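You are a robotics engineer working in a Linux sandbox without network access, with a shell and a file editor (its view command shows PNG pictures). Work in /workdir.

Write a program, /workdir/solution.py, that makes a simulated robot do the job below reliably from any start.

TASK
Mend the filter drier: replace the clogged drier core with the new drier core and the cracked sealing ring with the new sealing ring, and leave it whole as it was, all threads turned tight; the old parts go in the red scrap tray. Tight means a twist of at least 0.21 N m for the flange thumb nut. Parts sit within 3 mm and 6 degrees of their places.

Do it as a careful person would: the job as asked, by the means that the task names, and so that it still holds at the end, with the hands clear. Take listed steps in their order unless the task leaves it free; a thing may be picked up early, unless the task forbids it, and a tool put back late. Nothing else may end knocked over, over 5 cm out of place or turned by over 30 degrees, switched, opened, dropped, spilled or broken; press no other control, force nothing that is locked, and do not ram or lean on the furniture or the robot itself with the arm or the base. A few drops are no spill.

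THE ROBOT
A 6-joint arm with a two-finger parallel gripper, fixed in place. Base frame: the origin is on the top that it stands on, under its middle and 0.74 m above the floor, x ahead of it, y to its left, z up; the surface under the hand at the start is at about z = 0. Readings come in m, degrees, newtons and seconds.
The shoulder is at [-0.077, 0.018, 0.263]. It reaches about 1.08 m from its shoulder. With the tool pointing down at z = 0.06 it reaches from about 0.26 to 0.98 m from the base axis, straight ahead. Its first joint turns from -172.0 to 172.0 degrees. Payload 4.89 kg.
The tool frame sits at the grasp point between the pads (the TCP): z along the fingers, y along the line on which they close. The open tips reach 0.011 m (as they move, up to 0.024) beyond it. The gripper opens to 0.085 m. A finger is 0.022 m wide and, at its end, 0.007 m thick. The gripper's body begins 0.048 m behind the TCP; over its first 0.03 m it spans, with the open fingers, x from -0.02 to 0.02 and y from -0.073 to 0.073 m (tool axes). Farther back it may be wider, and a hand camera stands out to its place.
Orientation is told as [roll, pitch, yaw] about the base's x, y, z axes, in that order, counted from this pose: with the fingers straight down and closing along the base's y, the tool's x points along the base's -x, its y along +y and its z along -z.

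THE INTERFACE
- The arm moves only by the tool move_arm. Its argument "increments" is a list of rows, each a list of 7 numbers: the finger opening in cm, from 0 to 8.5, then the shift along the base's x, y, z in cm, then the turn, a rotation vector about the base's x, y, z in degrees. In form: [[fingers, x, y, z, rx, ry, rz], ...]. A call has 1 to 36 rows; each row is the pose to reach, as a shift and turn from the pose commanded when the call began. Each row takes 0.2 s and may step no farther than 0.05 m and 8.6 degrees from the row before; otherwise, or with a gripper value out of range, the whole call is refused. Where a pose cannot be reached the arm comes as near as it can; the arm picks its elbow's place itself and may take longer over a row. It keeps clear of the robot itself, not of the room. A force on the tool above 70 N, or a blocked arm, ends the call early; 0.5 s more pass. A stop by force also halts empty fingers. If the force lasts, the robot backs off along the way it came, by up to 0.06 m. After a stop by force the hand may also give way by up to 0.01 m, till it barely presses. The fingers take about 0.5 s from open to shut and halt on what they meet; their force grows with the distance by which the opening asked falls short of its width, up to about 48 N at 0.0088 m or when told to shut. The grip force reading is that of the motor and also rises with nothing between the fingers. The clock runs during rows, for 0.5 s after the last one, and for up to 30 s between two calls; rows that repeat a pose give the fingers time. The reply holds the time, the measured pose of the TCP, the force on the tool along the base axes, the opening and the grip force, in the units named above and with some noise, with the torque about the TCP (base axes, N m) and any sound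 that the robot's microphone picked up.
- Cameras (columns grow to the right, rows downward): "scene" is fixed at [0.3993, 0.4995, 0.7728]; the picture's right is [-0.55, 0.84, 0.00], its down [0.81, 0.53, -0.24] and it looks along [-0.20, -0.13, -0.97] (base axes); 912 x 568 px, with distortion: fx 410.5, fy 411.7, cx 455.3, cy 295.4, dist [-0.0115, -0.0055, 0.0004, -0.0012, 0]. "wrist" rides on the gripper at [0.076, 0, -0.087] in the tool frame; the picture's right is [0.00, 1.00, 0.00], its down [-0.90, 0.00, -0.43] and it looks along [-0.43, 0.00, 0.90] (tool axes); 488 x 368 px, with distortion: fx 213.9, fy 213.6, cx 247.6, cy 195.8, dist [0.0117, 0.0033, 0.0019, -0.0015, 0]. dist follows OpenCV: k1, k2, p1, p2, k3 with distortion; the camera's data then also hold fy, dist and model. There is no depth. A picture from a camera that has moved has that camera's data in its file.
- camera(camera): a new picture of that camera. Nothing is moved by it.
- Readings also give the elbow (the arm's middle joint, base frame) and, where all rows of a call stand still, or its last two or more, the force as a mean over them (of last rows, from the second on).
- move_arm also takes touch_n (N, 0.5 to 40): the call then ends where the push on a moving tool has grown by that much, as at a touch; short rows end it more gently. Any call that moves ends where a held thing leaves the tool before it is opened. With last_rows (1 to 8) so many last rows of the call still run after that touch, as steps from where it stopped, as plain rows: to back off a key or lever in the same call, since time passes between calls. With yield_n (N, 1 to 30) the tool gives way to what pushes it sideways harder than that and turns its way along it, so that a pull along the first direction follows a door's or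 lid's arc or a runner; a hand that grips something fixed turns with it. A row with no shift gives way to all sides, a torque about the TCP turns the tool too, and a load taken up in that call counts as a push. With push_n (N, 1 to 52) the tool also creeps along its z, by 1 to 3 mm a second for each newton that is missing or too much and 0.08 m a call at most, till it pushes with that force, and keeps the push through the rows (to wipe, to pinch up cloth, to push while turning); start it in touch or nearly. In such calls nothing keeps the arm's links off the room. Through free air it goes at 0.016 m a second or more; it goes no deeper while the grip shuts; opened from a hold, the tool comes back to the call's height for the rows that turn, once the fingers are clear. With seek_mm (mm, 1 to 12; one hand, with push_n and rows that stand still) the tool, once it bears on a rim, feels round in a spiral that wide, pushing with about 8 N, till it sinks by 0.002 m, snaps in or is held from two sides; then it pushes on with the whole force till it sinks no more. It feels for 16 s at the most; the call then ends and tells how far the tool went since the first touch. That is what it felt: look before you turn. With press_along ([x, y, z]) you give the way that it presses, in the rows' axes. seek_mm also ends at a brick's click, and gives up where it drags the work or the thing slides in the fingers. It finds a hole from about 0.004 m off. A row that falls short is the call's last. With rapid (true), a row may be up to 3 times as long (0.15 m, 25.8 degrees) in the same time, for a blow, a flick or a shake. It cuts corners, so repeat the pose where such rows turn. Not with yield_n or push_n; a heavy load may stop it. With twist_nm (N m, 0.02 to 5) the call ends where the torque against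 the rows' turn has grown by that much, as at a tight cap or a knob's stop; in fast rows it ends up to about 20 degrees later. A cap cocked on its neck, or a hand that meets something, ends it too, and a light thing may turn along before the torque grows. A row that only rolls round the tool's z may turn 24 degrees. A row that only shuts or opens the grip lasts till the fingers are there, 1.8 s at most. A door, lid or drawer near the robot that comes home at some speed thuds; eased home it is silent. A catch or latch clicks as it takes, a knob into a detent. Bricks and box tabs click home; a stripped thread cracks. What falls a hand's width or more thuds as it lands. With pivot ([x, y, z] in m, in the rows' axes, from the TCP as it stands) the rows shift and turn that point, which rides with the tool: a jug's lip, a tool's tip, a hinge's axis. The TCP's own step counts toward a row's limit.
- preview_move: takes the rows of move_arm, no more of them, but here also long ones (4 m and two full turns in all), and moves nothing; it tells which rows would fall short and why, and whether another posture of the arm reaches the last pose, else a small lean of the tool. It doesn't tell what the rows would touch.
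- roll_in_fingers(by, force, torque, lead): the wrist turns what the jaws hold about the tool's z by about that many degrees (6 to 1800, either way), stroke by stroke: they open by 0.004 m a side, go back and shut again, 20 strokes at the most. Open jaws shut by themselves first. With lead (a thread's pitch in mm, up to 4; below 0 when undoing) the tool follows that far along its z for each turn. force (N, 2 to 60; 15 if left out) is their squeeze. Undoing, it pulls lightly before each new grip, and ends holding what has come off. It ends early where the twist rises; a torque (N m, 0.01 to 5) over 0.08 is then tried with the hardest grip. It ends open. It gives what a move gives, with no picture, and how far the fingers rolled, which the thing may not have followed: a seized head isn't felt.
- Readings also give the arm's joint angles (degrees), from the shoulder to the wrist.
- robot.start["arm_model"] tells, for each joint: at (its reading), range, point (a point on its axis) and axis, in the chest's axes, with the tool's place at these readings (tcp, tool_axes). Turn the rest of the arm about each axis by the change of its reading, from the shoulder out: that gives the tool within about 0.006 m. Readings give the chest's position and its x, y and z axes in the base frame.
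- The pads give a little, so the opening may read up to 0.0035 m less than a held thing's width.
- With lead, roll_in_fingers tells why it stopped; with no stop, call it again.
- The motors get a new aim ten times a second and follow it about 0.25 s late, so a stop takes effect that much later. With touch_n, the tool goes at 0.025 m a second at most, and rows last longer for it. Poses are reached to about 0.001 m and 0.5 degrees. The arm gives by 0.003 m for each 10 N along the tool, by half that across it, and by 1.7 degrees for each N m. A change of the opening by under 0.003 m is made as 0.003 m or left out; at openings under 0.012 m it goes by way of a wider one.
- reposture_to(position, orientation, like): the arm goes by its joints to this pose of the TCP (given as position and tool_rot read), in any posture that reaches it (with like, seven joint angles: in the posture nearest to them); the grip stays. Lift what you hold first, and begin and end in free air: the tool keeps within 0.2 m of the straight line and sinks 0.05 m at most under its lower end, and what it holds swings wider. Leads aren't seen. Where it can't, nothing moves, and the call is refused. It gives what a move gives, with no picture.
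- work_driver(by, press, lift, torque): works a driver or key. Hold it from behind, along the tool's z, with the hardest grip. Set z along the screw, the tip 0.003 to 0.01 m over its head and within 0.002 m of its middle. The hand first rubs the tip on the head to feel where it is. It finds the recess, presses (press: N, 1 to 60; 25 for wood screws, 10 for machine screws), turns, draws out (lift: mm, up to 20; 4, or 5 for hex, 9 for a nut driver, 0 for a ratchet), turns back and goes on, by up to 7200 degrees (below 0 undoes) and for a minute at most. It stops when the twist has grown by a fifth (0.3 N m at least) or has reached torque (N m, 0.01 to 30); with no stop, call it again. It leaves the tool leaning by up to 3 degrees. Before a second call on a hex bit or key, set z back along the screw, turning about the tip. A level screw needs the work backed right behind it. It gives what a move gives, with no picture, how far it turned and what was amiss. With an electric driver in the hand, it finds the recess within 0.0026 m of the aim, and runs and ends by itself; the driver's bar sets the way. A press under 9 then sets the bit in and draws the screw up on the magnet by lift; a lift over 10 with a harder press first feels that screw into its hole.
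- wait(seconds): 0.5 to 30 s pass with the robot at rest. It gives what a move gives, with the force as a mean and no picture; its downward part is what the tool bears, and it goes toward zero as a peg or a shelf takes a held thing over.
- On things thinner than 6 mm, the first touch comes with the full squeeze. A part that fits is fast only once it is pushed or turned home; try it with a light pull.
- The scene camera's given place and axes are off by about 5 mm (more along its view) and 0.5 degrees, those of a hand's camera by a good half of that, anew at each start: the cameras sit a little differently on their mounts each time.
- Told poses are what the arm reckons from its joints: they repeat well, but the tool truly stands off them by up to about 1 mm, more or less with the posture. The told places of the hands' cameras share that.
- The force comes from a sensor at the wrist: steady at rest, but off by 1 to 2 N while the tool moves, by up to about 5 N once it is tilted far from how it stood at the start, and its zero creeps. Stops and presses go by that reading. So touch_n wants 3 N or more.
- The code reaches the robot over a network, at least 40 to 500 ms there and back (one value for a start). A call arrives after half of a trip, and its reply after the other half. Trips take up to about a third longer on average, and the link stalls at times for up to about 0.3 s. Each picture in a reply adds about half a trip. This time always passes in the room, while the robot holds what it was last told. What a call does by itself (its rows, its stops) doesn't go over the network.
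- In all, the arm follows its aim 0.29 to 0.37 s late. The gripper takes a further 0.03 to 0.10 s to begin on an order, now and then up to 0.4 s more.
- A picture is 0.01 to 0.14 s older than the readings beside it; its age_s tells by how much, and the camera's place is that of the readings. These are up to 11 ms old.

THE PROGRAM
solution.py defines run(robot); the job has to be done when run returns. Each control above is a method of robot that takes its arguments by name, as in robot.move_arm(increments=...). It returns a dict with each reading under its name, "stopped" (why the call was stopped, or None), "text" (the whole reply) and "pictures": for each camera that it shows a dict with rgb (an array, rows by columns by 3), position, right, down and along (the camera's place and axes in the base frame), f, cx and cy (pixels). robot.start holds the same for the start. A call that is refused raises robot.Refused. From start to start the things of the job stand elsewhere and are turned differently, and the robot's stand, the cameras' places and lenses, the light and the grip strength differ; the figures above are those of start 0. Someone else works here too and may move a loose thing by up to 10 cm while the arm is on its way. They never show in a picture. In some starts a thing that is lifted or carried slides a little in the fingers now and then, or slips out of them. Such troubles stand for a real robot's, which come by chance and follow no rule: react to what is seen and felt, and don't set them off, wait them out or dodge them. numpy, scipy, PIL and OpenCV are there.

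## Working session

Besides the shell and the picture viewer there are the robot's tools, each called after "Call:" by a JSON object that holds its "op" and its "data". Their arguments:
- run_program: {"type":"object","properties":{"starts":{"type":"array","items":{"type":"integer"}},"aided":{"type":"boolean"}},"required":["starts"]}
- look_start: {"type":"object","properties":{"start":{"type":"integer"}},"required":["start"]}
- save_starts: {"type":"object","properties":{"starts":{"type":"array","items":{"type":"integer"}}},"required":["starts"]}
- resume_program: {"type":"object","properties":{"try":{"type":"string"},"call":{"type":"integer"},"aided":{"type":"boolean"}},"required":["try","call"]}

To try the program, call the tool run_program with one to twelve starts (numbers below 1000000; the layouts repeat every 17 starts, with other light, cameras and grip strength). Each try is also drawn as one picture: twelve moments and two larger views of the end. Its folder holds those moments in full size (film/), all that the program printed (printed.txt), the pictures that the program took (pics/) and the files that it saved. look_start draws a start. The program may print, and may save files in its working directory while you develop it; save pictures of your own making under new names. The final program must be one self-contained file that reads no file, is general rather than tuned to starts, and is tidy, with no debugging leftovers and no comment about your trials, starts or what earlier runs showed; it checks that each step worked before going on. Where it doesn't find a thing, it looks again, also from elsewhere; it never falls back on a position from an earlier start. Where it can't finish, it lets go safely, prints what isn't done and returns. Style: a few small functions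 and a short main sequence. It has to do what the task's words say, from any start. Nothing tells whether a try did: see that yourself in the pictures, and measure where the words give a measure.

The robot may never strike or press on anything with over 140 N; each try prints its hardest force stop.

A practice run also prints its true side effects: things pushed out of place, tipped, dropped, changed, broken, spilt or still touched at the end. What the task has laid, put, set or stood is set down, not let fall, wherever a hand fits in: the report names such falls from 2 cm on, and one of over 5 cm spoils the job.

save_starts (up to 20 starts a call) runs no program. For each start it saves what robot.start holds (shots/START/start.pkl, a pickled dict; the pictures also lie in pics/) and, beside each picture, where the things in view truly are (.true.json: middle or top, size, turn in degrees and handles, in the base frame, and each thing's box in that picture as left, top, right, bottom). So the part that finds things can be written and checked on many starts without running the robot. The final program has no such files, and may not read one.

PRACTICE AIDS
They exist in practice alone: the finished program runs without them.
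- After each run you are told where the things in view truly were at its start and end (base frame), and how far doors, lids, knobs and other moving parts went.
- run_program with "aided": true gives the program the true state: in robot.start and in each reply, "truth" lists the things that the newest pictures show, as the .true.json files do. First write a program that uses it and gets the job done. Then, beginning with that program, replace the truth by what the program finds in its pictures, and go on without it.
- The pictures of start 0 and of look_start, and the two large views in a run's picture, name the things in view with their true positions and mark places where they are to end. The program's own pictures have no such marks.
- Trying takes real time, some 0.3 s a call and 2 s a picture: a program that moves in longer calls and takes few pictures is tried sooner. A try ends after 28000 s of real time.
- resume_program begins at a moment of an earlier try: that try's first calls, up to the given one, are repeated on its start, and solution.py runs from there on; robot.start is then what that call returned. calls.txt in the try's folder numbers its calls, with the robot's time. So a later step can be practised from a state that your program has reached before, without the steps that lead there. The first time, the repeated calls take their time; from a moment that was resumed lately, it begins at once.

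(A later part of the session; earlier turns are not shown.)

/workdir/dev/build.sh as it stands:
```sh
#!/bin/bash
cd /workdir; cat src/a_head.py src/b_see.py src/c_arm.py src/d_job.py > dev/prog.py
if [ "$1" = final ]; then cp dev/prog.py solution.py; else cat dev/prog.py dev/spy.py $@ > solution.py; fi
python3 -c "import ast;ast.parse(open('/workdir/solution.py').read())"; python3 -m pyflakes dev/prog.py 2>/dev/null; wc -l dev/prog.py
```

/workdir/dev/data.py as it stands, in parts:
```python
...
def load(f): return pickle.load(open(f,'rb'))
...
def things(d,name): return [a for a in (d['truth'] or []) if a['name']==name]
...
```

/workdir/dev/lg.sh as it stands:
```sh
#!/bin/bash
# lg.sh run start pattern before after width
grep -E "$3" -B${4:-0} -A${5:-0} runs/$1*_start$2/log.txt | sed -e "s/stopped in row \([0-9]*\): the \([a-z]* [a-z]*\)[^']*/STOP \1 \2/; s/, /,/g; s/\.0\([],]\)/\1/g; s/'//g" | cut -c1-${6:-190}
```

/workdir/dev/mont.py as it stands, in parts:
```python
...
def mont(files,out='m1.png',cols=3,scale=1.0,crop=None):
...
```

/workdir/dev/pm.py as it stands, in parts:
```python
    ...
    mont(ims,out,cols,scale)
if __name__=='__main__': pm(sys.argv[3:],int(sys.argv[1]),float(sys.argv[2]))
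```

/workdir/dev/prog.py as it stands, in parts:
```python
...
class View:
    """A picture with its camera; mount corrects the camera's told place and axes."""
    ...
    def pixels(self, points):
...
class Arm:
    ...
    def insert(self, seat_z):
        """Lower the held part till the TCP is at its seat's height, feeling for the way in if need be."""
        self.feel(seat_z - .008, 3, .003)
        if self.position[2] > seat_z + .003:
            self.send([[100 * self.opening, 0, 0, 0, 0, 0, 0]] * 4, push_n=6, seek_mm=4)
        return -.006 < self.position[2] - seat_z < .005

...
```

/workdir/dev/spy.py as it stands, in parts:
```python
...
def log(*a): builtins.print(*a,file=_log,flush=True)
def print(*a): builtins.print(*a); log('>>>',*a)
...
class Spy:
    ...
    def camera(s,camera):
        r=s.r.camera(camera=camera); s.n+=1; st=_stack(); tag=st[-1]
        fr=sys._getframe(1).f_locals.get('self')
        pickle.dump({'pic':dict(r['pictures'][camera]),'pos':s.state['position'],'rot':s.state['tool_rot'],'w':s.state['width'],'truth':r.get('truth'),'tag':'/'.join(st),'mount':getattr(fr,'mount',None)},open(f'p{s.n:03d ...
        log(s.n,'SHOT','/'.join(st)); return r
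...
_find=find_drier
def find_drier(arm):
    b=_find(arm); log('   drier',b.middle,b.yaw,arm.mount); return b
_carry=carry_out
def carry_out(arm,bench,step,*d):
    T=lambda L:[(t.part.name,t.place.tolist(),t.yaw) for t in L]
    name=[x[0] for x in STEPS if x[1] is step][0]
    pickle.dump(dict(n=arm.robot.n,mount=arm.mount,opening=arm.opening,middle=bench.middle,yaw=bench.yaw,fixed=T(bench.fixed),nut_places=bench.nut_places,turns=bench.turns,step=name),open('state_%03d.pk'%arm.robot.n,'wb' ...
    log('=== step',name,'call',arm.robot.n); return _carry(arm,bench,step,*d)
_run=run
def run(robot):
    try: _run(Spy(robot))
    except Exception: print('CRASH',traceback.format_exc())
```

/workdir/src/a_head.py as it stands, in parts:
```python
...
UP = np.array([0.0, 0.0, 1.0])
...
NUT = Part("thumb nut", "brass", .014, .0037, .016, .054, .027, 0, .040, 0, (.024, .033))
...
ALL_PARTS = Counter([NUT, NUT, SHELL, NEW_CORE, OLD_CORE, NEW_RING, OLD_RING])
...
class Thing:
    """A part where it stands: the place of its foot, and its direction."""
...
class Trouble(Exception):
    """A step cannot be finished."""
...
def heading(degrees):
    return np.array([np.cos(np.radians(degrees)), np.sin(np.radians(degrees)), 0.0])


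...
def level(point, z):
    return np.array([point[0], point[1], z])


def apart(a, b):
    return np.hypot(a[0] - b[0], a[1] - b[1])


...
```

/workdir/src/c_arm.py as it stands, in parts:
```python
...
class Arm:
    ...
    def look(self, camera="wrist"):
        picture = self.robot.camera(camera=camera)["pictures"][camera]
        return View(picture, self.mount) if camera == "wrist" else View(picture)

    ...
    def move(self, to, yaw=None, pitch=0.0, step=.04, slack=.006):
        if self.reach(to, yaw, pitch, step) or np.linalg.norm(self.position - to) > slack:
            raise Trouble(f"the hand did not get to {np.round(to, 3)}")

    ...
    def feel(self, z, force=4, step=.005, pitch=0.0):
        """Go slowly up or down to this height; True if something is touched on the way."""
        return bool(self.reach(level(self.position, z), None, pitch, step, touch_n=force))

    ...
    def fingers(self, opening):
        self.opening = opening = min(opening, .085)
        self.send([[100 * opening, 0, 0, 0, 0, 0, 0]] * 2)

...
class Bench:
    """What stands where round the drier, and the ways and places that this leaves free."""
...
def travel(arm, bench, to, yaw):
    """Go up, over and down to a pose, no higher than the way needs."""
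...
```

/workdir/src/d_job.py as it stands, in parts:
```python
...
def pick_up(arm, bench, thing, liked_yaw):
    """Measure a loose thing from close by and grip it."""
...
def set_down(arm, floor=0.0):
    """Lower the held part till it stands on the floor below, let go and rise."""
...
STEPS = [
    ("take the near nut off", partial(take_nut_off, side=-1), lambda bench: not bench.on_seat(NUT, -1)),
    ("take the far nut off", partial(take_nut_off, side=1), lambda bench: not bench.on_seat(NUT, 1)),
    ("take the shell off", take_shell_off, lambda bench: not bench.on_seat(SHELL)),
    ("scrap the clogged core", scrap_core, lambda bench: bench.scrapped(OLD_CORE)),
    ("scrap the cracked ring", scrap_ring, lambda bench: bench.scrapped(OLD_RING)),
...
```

```bash
cd /workdir && dev/lg.sh 025 202 "=== step scrap the clogged" 0 200 175 | grep -v -E "SHOT|survey|strokes t.*f0 +(\[\(nut[^S]*)?$|settle" | cut -d' ' -f1,2,4- | sed -e 's/scrap_core\///; s/scrap_ring\///; s/fit_[a-z]*\///' | head -135 | awk 'NR>12'
```

```text
125 scrap/set_down/move [715.6,543.6,129.2] 45 F [0,0,0] Tz -0.01 w60.5 f0  
  seen [(thumb nut,[452,198,0],),(thumb nut,[552,466,0],),(shell,[619,214,0],),(new core,[354,277,0],),(new ring,[269,319,0],)] tray [685. 512.   0.] 45 missing []
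=== step the cracked ring call 128
129 grip_on_drier/fingers [480.6,353.9,329.7] -45 F [0,0,0] Tz -0.02 w65.1 f0  
130 grip_on_drier/travel/move [502.4,332,102.2] 45 F [1,0,0] Tz -0.02 w65.1 f0  
131 grip_on_drier/travel/move [502.5,331.6,76.8] 45 F [0,0,0] Tz -0.01 w65.1 f0 [(ring,[1,1,-37],0)] 
132 grip_on_drier/feel [502.7,332,57.5] 45 F [1,0,0] Tz -0.01 w65.1 f0 [(ring,[0,1,-17],0)] 
133 grip_on_drier/grip/fingers [502.7,331.9,57.5] 45 F [0,0,1] Tz -0.01 w55.2 f48 [(ring,[0,1,-17],0)] 
134 move [501.9,331.6,104.4] 45 F [0,0,0] Tz -0.02 w27.9 f25 [(ring,[0,0,-22],0)] 
135 scrap/travel/move [660.5,488.6,105.7] 45 F [0,0,0] Tz -0.02 w27.9 f25 [(ring,[0,1,-23],0)] 
136 scrap/travel/move [659.8,487.7,87.3] 45 F [1,0,0] Tz -0.01 w27.9 f25 [(ring,[0,1,-22],0)] 
138 scrap/set_down/move [660.2,487.6,49.8] 45 F [1,0,0] Tz 0.01 w27.9 f26 [(ring,[0,1,-23],0)] 
139 scrap/set_down/feel [660.3,487.8,31] 45 F [1,0,1] Tz -0.02 w28.3 f25 [(ring,[0,0,-23],0)] [STOP 8 force on]
140 scrap/set_down/release/fingers [660.2,487.8,30.9] 45 F [1,0,0] Tz -0.02 w65.5 f0 [(ring,[-1,1,-23],0)] 
141 scrap/set_down/move [659.9,487.7,61.4] 45 F [0,0,0] Tz -0.01 w65.5 f0 [(ring,[0,1,-53],0)] 
  seen [(thumb nut,[452,198,0],),(shell,[618,214,0],),(new core,[354,278,0],),(new ring,[269,319,0],),(thumb nut,[552,465,0],)] tray [685. 513.   0.] 45 missing []
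=== step the new ring call 147
148 pick_up/fingers [522.5,310.6,329.9] 135 F [0,0,0] Tz -0.01 w19.5 f0  
149 pick_up/look_closer/travel/move [278.9,298.3,111.8] 25 F [1,0,0] Tz -0.01 w19.5 f0  
150 pick_up/look_closer/travel/move [279.6,298.5,82.5] 25 F [1,0,0] Tz -0.02 w19.5 f0  
152 pick_up/travel/move [279.2,295.6,48] 25 F [0,0,0] Tz -0.01 w19.5 f0  
154 pick_up/feel [279.3,295.8,28.4] 25 F [1,0,0] Tz -0.01 w19.5 f0 [(ring,[0,25,-24],0)] 
155 pick_up/grip/fingers [279.3,295.7,28.3] 25 F [1,0,0] Tz -0.01 w9.7 f18 [(ring,[-1,24,-24],0)] 
156 travel/move [278.8,295.6,114.8] 25 F [1,0,0] Tz -0.02 w9.7 f18 [(ring,[0,24,-25],0)] 
157 travel/move [518.7,317.2,114.4] 45 F [1,0,0] Tz -0.03 w9.7 f18 [(ring,[0,24,-25],0)] 
158 travel/move [517.9,315.7,101.2] 45 F [1,0,0] Tz -0.01 w9.7 f18 [(ring,[0,24,-24],0)] 
159 feel [518.1,315.4,82.4] 45 F [1,-1,0] Tz -0.01 w9.7 f18 [(ring,[0,24,-24],0)] [STOP 12 force on]
160 release/fingers [518,315.3,83.3] 45 F [2,-2,0] Tz 0.0 w13.7 f0 [(ring,[1,24,-43],0)] 
161 move [517.5,315.4,109.4] 44 F [1,0,0] Tz -0.02 w14.1 f0  
162 seen_home/move [502.7,332,110.4] 45 F [1,0,0] Tz -0.02 w14.1 f0  
163 seen_home/fingers [502.8,332,110.2] 45 F [1,0,0] Tz -0.03 w65.1 f0  
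  seen [(thumb nut,[452,197,0],),(thumb nut,[552,465,0],),(new core,[354,277,0],),(shell,[619,214,0],)] tray [684. 512.   0.] 45 missing []
=== step the new core call 170
171 take/pick_up/fingers [480.9,352.9,330.3] -45 F [1,0,0] Tz -0.03 w60.1 f0  
172 take/pick_up/look_closer/travel/move [353.6,277.4,149.7] 45 F [1,0,0] Tz -0.02 w60.1 f0  
174 take/pick_up/travel/move [354.4,276.2,115.4] 45 F [1,0,0] Tz -0.01 w60.1 f0  
177 take/pick_up/feel [353.7,277.2,55.9] 45 F [1,0,0] Tz 0.0 w60.1 f0 [(core,[0,0,-18],0)] 
178 take/pick_up/grip/fingers [353.5,277.2,55.9] 45 F [1,0,0] Tz -0.01 w37.2 f48 [(core,[0,1,-18],0)] 
179 travel/move [353.2,277.1,133.8] 45 F [1,0,-2] Tz -0.02 w37.2 f48 [(core,[-1,1,-18],0)] 
180 travel/move [502.8,332.1,134.5] 45 F [0,0,-1] Tz -0.02 w37.2 f47 [(core,[-1,0,-18],0)] 
181 travel/move [501.9,331.7,131.7] 45 F [1,0,-1] Tz -0.01 w37.2 f47 [(core,[0,1,-18],0)] 
183 insert/feel [502,332,101.9] 45 F [1,0,1] Tz -0.01 w37.2 f47 [(core,[-1,1,-18],0)] [STOP 13 force on]
184 release/fingers [502,332,101.8] 45 F [1,0,0] Tz -0.01 w60.5 f0 [(core,[-1,1,-18],0)] 
185 seen_home/move [502.3,332.6,187.7] 45 F [1,0,0] Tz -0.02 w60.5 f0  
186 seen_home/fingers [502.3,332.6,187.4] 45 F [1,0,0] Tz -0.03 w65.1 f0  
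  seen [(thumb nut,[452,198,0],),(shell,[619,214,0],),(thumb nut,[552,465,0],)] tray [685. 513.   0.] 45 missing []
=== step the shell call 193
194 take/pick_up/fingers [523.1,310.9,330.3] 135 F [0,0,0] Tz -0.02 w70.3 f0  
195 take/pick_up/look_closer/travel/move [672.4,266.8,199.9] 45 F [1,0,0] Tz -0.02 w70.3 f0  
197 take/pick_up/look_closer/travel/move [682.5,259.1,199.9] 45 F [1,0,0] Tz -0.03 w70.3 f0  
199 take/pick_up/travel/move [628.2,204.2,157.8] 45 F [1,0,0] Tz -0.01 w70.3 f0  
201 take/pick_up/feel [628.8,204,81.3] 45 F [1,0,0] Tz -0.02 w70.3 f0 [(shell,[0,1,-22],0)] 
202 take/pick_up/grip/fingers [628.5,204.2,81] 45 F [0,0,1] Tz 0.03 w51.2 f48 [(shell,[0,1,-22],0)] 
203 travel/move [628.3,203.8,213.8] 45 F [1,0,-5] Tz -0.01 w51.2 f47 [(shell,[1,1,-22],0)] 
204 travel/move [528.9,305.1,213.9] 45 F [0,0,0] Tz -0.01 w0.0 f39  [heard: thud,STOP 5 held thing]
>>> Trying the shell slipped.
205 let_go/release/fingers [528.9,305.2,213.8] 45 F [1,0,0] Tz -0.01 w0.0 f38  
206 let_go/move [528.9,305.2,213.8] 45 F [1,0,0] Tz -0.01 w0.0 f39  
207 let_go/fingers [528.8,305.2,213.8] 45 F [1,0,0] Tz -0.02 w60.1 f0  
  seen [(thumb nut,[452,197,0],),(thumb nut,[552,465,0],),(shell,[591,258,0],)] tray [684. 512.   0.] 45 missing []
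211 take/pick_up/fingers [524.2,310.5,329.6] 135 F [1,0,0] Tz -0.01 w69.9 f0  
212 take/pick_up/look_closer/travel/move [644.3,311.8,199.9] 45 F [1,0,0] Tz -0.01 w69.9 f0  
214 take/pick_up/travel/move [592.3,259.8,158.4] 25 F [1,0,0] Tz 0.0 w69.9 f0  
216 take/pick_up/feel [592,260.2,80.4] 25 F [1,0,0] Tz -0.01 w69.9 f0 [(shell,[1,-1,-21],0)] 
217 take/pick_up/grip/fingers [592,260.1,80.6] 25 F [0,0,1] Tz -0.01 w51.2 f48 [(shell,[0,1,-22],0)] 
218 travel/move [591.5,260,213.3] 25 F [1,0,-5] Tz -0.02 w51.2 f47 [(shell,[1,1,-21],0)] 
219 travel/move [502.1,331.7,214.8] 45 F [1,0,-5] Tz 0.0 w51.2 f47 [(shell,[1,1,-22],1)] 
220 travel/move [503.1,332.6,209.4] 45 F [1,0,-5] Tz 0.01 w51.2 f47 [(shell,[0,0,-21],0)] 
222 feel [502.2,332,151.2] 45 F [1,0,-5] Tz -0.01 w51.2 f47 [(shell,[0,1,-21],1)] 
223 insert/feel [502.4,331.8,124.8] 45 F [0,0,-3] Tz 0.01 w51.2 f48 [(core,[1,1,-41],0),(shell,[1,1,-22],0)] [STOP 12 force on]
224 release/fingers [502.3,331.8,124.8] 45 F [1,0,-1] Tz 0.0 w70.3 f0 [(core,[1,1,-41],0),(shell,[1,1,-22],0)] 
  seen [(thumb nut,[452,197,0],),(thumb nut,[553,465,0],)] tray [684. 512.   0.] 45 missing []
=== step the far nut call 227
228 pick_up/fingers [523.2,310.8,329.7] 135 F [1,0,0] Tz -0.03 w40.3 f0  
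229 pick_up/look_closer/travel/move [537.8,387.9,263.7] 17 F [1,0,0] Tz -0.01 w40.3 f0  
230 pick_up/look_closer/travel/move [553,465.5,198.7] -100 F [1,-1,0] Tz -0.03 w40.3 f0  
231 pick_up/look_closer/travel/move [551.8,464.5,90.6] -101 F [1,0,0] Tz -0.01 w40.3 f0  
233 pick_up/travel/move [551.9,465.9,56.4] -101 F [1,0,0] Tz -0.02 w40.3 f0 [(nut,[0,-1,-48],0)] 
235 pick_up/feel [551.5,466.2,26.6] -100 F [1,0,0] Tz -0.02 w40.3 f0 [(nut,[0,-1,-19],0)] 
236 pick_up/grip/fingers [551.5,466.2,26.7] -100 F [1,0,0] Tz -0.02 w27.9 f48 [(nut,[0,0,-19],0)] 
237 travel/move [552,466,104.7] -100 F [1,0,-1] Tz -0.04 w27.9 f48 [(nut,[0,-1,-19],0)] 
238 travel/move [572.8,402.2,105.2] -101 F [1,0,-1] Tz -0.02 w27.9 f48 [(nut,[-1,-1,-19],0)] 
239 travel/move [572.9,402.3,99] -100 F [1,0,-1] Tz -0.02 w27.9 f48 [(nut,[-1,-1,-19],1)] 
241 insert/feel [541.9,372,84.4] -101 F [1,0,0] Tz -0.01 w27.9 f48 [(nut,[0,-1,-18],0)] [STOP 8 force on]
258 strokes [541.8,371.4,81] -103 F [0,-1,1] Tz -0.3 w27.5 f48 [(nut,[0,-1,-23],0)] [STOP 27 torque grew]
259 tighten/fingers [541.8,371.4,81] -102 F [1,0,1] Tz -0.02 w35.9 f0 [(nut,[0,-1,-23],0)] 
260 tighten/fingers [541.8,371.4,81.1] -102 F [1,0,1] Tz -0.04 w27.5 f48 [(nut,[0,-1,-23],0)] 
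261 tighten [541.8,371.5,81.1] -104 F [1,0,0] Tz 0.35 w27.5 f47 [(nut,[0,-1,-23],0)] 
262 tighten/fingers [541.8,371.5,81.1] -105 F [1,1,0] Tz -0.02 w35.9 f0 [(nut,[0,-1,-23],0)] 
  seen [(thumb nut,[452,198,0],)] tray [685. 512.   0.] 45 missing []
=== step the near nut call 265
266 pick_up/fingers [481,353.4,329.5] -45 F [1,0,0] Tz -0.02 w39.9 f0  
267 pick_up/look_closer/travel/move [451.6,198.3,198.3] 78 F [1,0,0] Tz -0.01 w39.9 f0  
268 pick_up/look_closer/travel/move [451.8,197.7,90.8] 78 F [1,0,1] Tz 0.0 w39.9 f0  
270 pick_up/travel/move [452.5,198.3,56.3] 78 F [1,0,1] Tz 0.0 w39.9 f0 [(nut,[0,0,-48],0)] 
272 pick_up/feel [452.6,198.6,27.1] 78 F [1,0,1] Tz -0.01 w39.9 f0 [(nut,[-1,1,-19],0)] 
273 pick_up/grip/fingers [452.5,198.5,27.1] 78 F [0,0,1] Tz -0.01 w27.9 f48 [(nut,[-1,0,-19],0)] 
274 travel/move [452.6,198.4,104.3] 78 F [1,0,0] Tz -0.03 w27.9 f48 [(nut,[-1,0,-19],0)] 
275 travel/move [430.9,261.6,105.2] 68 F [1,0,0] Tz -0.01 w27.9 f48 [(nut,[-1,1,-19],0)] 
276 travel/move [431.5,261,99.2] 68 F [0,0,0] Tz -0.01 w27.9 f48 [(nut,[0,0,-19],0)] 
278 insert/feel [462.9,293,85] 68 F [1,0,1] Tz -0.02 w27.5 f48 [(nut,[0,1,-19],0)] [STOP 7 force on]
293 strokes [462.5,292.6,81.2] 56 F [1,0,0] Tz -0.33 w27.5 f48 [(nut,[0,1,-23],0)] [STOP 27 torque grew]
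294 tighten/fingers [462.6,292.6,81.1] 61 F [1,0,1] Tz -0.03 w35.9 f0 [(nut,[0,1,-23],0)] 
295 tighten/fingers [462.6,292.6,81.2] 61 F [1,0,1] Tz -0.09 w27.9 f48 [(nut,[0,1,-23],0)] 
296 tighten [462.6,292.7,81.2] 59 F [0,0,1] Tz 0.36 w27.5 f47 [(nut,[0,1,-23],0)] 
297 tighten/fingers [462.6,292.7,81.2] 58 F [0,0,1] Tz -0.02 w35.9 f0 [(nut,[0,1,-23],0)] 
```

```bash
cd /workdir && cat > dev/resume.py <<'E'
"""resume.py RUN START CALL -> dev/state.py (restores bench at that step marker)"""
import sys,pickle,glob,numpy as np
run,start,call=sys.argv[1:4]
d=pickle.load(open(glob.glob(f'/workdir/runs/{run}*_start{start}/state_{int(call):03d}.pk')[0],'rb'))
L=lambda x: np.array(x).tolist()
open('/workdir/dev/state.py','w').write(f'''
def find_drier(arm):
    arm.mount=np.array({L(d['mount'])}); arm.opening={float(d['opening'])}
    b=Bench(np.array({L(d['middle'])}),{float(d['yaw'])})
    P={{p.name:p for p in ALL_PARTS}}
    b.fixed=[Thing(P[n],np.array(p),y) for n,p,y in {[(n,p,float(y)) for n,p,y in d['fixed']]}]
    b.nut_places={{k:np.array(v) for k,v in { {k:L(v) for k,v in d['nut_places'].items()} }.items()}}
    b.turns={ {k:float(v) for k,v in d['turns'].items()} }
    return b
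ALL_STEPS=list(STEPS)
STEPS[:]=STEPS[[s[0] for s in STEPS].index({d['step']!r}):]
''')
print(d['step'])
E
cat >> dev/spy.py <<'E'
def truth(arm,name,near=None):
    arm.robot.r.camera(camera='scene') if 0 else None
    c=[a for a in arm.robot.state.get('truth',[]) if a['name']==name]
    return min(c,key=lambda a:apart(a['centre'],arm.position if near is None else near)) if c else None
E
grep "=== step" runs/025_start12/log.txt; python3 dev/resume.py 025 12 $(grep "=== step scrap the clogged" runs/025_start12/log.txt | awk '{print $NF}'); grep -m1 -A3 "=== step scrap the clogged" -B1 runs/025_start12/log.txt | cut -c1-300
```

```text
=== step take the near nut off call 18
=== step take the far nut off call 53
=== step take the shell off call 88
=== step scrap the clogged core call 104
=== step scrap the cracked ring call 120
=== step fit the new ring call 137
=== step fit the new core call 157
=== step fit the shell call 178
=== step tighten the far nut call 196
=== step tighten the near nut call 246
scrap the clogged core
   seen [('thumb nut', [110, 408, 0], ''), ('thumb nut', [107, 669, 0], ''), ('shell', [291, 358, 0], ''), ('new core', [11, 476, 0], ''), ('new ring', [285, 524, 0], '')] tray [169. 801.   0.] 90 missing []
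=== step scrap the clogged core call 104
105 scrap_core/take/grip_on_drier/fingers t394 [140.5, 539.5, 329.3] 0 F [1, -1, -1] Tz -0.03 w60.4 f0  
106 scrap_core/take/grip_on_drier/travel/move t397 [169.3, 539.9, 157.5] 91 F [1, -2, 0] Tz 0.0 w60.4 f0  
107 scrap_core/take/grip_on_drier/travel/move t398 [169.9, 539.6, 146.5] 90 F [1, -2, 0] Tz -0.01 w60.4 f0  
```

```bash
cd /workdir && cat > dev/p1.py <<'E'
def tool_back(yaw,pitch): return np.sin(np.radians(pitch))*heading(yaw)+np.cos(np.radians(pitch))*UP
def tool_x(yaw,pitch): return tool_back(yaw,pitch+90)
def tr(arm,name,near):
    arm.robot.camera(camera='wrist') if 0 else None
    t=truth(arm,name,near); return t and (np.round((np.array(t['centre'])-level(near,0))*1000).tolist(),t['yaw'],t['tilt'],t['size'],t['foot_top_z'])
def quarter(arm,part,c,yaw,lean,d,e,zend,name):
    """c gripped point; d beyond TCP; e toward the low corner"""
    def at(c,p): return c+d*tool_back(yaw,p)-e*tool_x(yaw,p)
    arm.fingers(part.opening+.006)
    arm.move(at(c+.05*UP,lean),yaw,lean); arm.move(at(c+.015*UP,lean),yaw,lean)
    arm.feel(at(c,lean)[2],3,.003,lean)
    arm.fingers(0)
    up=level(c,zend+.02)
    arm.move(at(up,lean),yaw,lean); arm.move(at(up,0),yaw,0); arm.move(at(up,-40),yaw,-40)
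    log('  held',tr(arm,name,c))
    arm.feel(at(level(c,zend-.005),-40)[2],3,.003,-40)
    log('  down',tr(arm,name,c))
    arm.fingers(part.opening+.006)
    log('  open',tr(arm,name,c))
    arm.move(arm.position+.05*tool_back(yaw,-40),yaw,-40)
    log('  left',tr(arm,name,c))
def shots(arm,c,yaw,z=.09):
    arm.move(level(c+.076*heading(yaw),z),yaw); arm.look()
    arm.move(level(c,z),yaw); arm.look()
def probe(arm,bench):
    T=bench.at(.03,-.22); yaw=bench.yaw; N='flange thumb nut'
    pick_up(arm,bench,[t for t in bench.loose if t.part is NUT][0],yaw)
    travel(arm,bench,level(T,.05),yaw); set_down(arm)
    arm.move(level(T,.03)+.07*tool_back(yaw,-40)*[1,1,0]+.02*UP,yaw,-35); arm.look()
    def cur(z): 
        t=truth(arm,N,T); return level(t['centre'],z)
    arm.move(level(T,.09),yaw); 
    quarter(arm,NUT,cur(.011),yaw,50,.021,0,.014,N); shots(arm,cur(0),yaw)
    quarter(arm,NUT,cur(.014),yaw,50,.017,0,.008,N); shots(arm,cur(0),yaw)
    quarter(arm,NUT,cur(.005),yaw,50,.0205,.008,.014,N); shots(arm,cur(0),yaw)
    quarter(arm,NUT,cur(.014),yaw,30,.017,0,.012,N); shots(arm,cur(0),yaw)
    raise Trouble('probe end')
STEPS[:]=[('probe',probe,lambda b:True)]
E
dev/build.sh dev/state.py dev/p1.py
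```

```text
922 dev/prog.py
```

Call:
{"op": "resume_program", "data": {"try": "025_start12", "call": 104, "aided": true}}

```text
start 12: the program ran to its end; ended at 512 s after 83 calls; force stops 0; side effects: none; picture: runs/027_start12/film.png
truly, at the start (base frame, m): new drier core middle [0.012, 0.477, 0.038], turned -160.0 degrees; new sealing ring middle [0.291, 0.524, 0.004], turned 2.0 degrees; drier shell middle [0.17, 0.54, 0.103], turned 90.0 degrees; flange thumb nut middle [0.17, 0.484, 0.058], turned 90.0 degrees; flange thumb nut middle [0.17, 0.596, 0.058], turned 90.0 degrees; scrap top [0.17, 0.8, 0.004], turned 90.0 degrees
truly, at the end (base frame, m): new drier core middle [0.012, 0.477, 0.038], turned -160.0 degrees; new sealing ring middle [0.291, 0.524, 0.004], turned 2.0 degrees; drier shell middle [0.301, 0.35, 0.059], turned 90.0 degrees; flange thumb nut middle [0.385, 0.578, 0.008], turned -137.0 degrees; flange thumb nut middle [0.109, 0.67, 0.008], turned -61.0 degrees; clogged drier core middle [0.17, 0.54, 0.084], turned 90.0 degrees; cracked sealing ring middle [0.17, 0.54, 0.04], turned 90.0 degrees; scrap top [0.17, 0.8, 0.004], turned 90.0 degrees; red scrap tray middle [0.17, 0.8, 0.015], turned 90.0 degrees
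Not done (probe end): probe.
```

```bash
cd /workdir && dev/lg.sh 027 12 "^  (held|down|open|left)|quarter/(feel|fingers)" 0 0 175 | cut -d' ' -f2- ; cat > dev/crop.py <<'E'
import sys; sys.path.insert(0,'/workdir/dev')
from prog import *; from data import *; from mont import mont
def crops(fs,name,size=80,out='m1.png',cols=6,px=240,near=None):
    ims=[]
    for f in fs:
        d=load(f); v=View(d['pic'],d['mount'])
        c=things(d,name)
        if not c: continue
        a=min(c,key=lambda a:apart(cen(a),d['pos'] if near is None else near)); x,y=v.pixels(cen(a))
        im=cv2.resize(cv2.getRectSubPix(d['pic']['rgb'],(size,size),(float(x),float(y))),(px,px),interpolation=cv2.INTER_CUBIC)[:,:,::-1].copy()
        cv2.putText(im,f"{f.split('/')[-1][:4]} t{a['tilt']} y{a['yaw']:.0f}",(3,15),0,.5,(0,0,255),1); ims.append(im)
    mont(ims,out,cols,1)
if __name__=='__main__': crops(sys.argv[4:],sys.argv[1],int(sys.argv[2]),cols=int(sys.argv[3]))
E
python3 dev/crop.py "flange thumb nut" 70 5 runs/027_start12/p*_probe.pkl runs/027_start12/p*_shots.pkl
```

```text
probe/quarter/fingers t420 [389.8,570.6,89.5] 90 F [1,-2,-1] Tz -0.01 w46.0 f0  
--
probe/quarter/feel t425 [388.3,585.8,24.7] 90 F [1,-4,2] Tz -0.15 w46.0 f0 [(nut,[3,-1,-23],0)] 
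probe/quarter/fingers t427 [388.3,585.9,24.9] 90 F [1,-4,2] Tz -0.11 w27.6 f44 [(nut,[2,0,-24],0)] 
--
 held ([0,3,35],6,90,[0.028,0.028,0.016],[0.021,0.049])
probe/quarter/feel t435 [388.9,556.3,30.4] 90 F [2,0,-1] Tz 0.21 w27.6 f44 [(nut,[2,0,-23],90)] [STOP 9 force on]
 down ([0,3,14],52,90,[0.028,0.028,0.016],[0,0.028])
probe/quarter/fingers t436 [388.9,556.3,30.3] 90 F [2,0,-2] Tz 0.22 w45.6 f0 [(nut,[2,0,-23],90)] 
 open ([0,3,14],-90,90,[0.028,0.028,0.016],[0,0.028])
--
 left ([0,3,14],-90,90,[0.028,0.028,0.016],[0,0.028])
--
probe/quarter/fingers t442 [389.2,572,90.4] 90 F [1,-1,0] Tz -0.02 w45.6 f0  
--
probe/quarter/feel t448 [389.1,586.1,25.1] 90 F [1,-4,2] Tz -0.12 w45.6 f0 [(nut,[0,0,-17],90)] 
probe/quarter/fingers t449 [389.1,586.1,25.2] 90 F [1,-4,2] Tz -0.18 w27.6 f45 [(nut,[0,0,-17],90)] 
--
 held ([0,1,28],90,179,[0.028,0.028,0.016],[0.02,0.036])
probe/quarter/feel t457 [386.3,562.1,39.1] 90 F [3,1,-2] Tz 0.23 w27.6 f45 [(nut,[0,0,-17],180)] [the forearm leant on something,up to 76 N,hardest press of base,trunk or a
 down ([-3,0,26],90,180,[0.028,0.028,0.016],[0.018,0.034])
probe/quarter/fingers t459 [386.3,562.2,39.1] 90 F [3,1,-1] Tz 0.19 w46.0 f0 [(nut,[-9,2,-33],180)] [hardest press of base,trunk or arm so far: 74 N]
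 open ([-5,4,8],94,180,[0.028,0.028,0.016],[0,0.016])
--
 left ([-5,4,8],94,180,[0.028,0.028,0.016],[0,0.016])
--
probe/quarter/fingers t465 [384,577.1,90] 90 F [1,-1,0] Tz -0.02 w46.0 f0  [hardest press of base,trunk or arm so far: 74 N]
--
probe/quarter/feel t470 [384.2,587.8,24.3] 90 F [1,-4,2] Tz -0.16 w46.0 f0 [(nut,[5,0,-19],180)] [hardest press of base,trunk or arm so far: 74 N]
probe/quarter/fingers t472 [384.2,587.9,24.4] 90 F [2,-4,3] Tz -0.11 w27.9 f45 [(nut,[5,0,-20],180)] [hardest press of base,trunk or arm so far: 74 N]
--
 held ([1,-3,33],-178,90,[0.028,0.028,0.016],[0.019,0.047])
probe/quarter/feel t480 [384.3,558.3,25.6] 90 F [3,0,-1] Tz 0.22 w27.9 f45 [(nut,[5,-1,-19],90)] [hardest press of base,trunk or arm so far: 74 N,STOP 9 force on]
 down ([1,-3,14],-178,90,[0.028,0.028,0.016],[0,0.028])
probe/quarter/fingers t482 [384.3,558.3,25.6] 91 F [3,1,-1] Tz 0.23 w46.0 f0 [(nut,[5,-1,-20],90)] [hardest press of base,trunk or arm so far: 74 N]
 open ([1,-2,14],-90,90,[0.028,0.028,0.016],[0,0.028])
--
 left ([1,-2,14],-90,90,[0.028,0.028,0.016],[0,0.028])
--
probe/quarter/fingers t488 [384.6,575.1,90.4] 90 F [2,-1,0] Tz -0.02 w46.0 f0  [hardest press of base,trunk or arm so far: 74 N]
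--
probe/quarter/feel t492 [385.4,583.7,27.9] 90 F [2,-3,1] Tz -0.14 w46.0 f0 [(nut,[-1,1,-16],90)] [hardest press of base,trunk or arm so far: 74 N]
probe/quarter/fingers t494 [385.4,583.8,28.2] 90 F [2,-3,1] Tz -0.14 w27.6 f45 [(nut,[-1,0,-17],90)] [hardest press of base,trunk or arm so far: 74 N]
--
 held ([0,-1,32],-90,20,[0.028,0.028,0.016],[0.02,0.044])
probe/quarter/feel t502 [382.7,562.9,39.1] 90 F [3,1,-3] Tz 0.25 w27.6 f45 [(nut,[-1,0,-17],20)] [the forearm leant on something,up to 57 N,hardest press of base,trunk or a
 down ([-2,-2,25],-90,20,[0.028,0.028,0.016],[0.013,0.038])
probe/quarter/fingers t503 [382.7,563,39.2] 90 F [3,0,-3] Tz 0.22 w46.0 f0 [(nut,[-9,-2,-34],0)] [hardest press of base,trunk or arm so far: 74 N]
 open ([0,3,8],-137,0,[0.028,0.028,0.016],[0,0.016])
--
 left ([0,3,8],-137,0,[0.028,0.028,0.016],[0,0.016])
```

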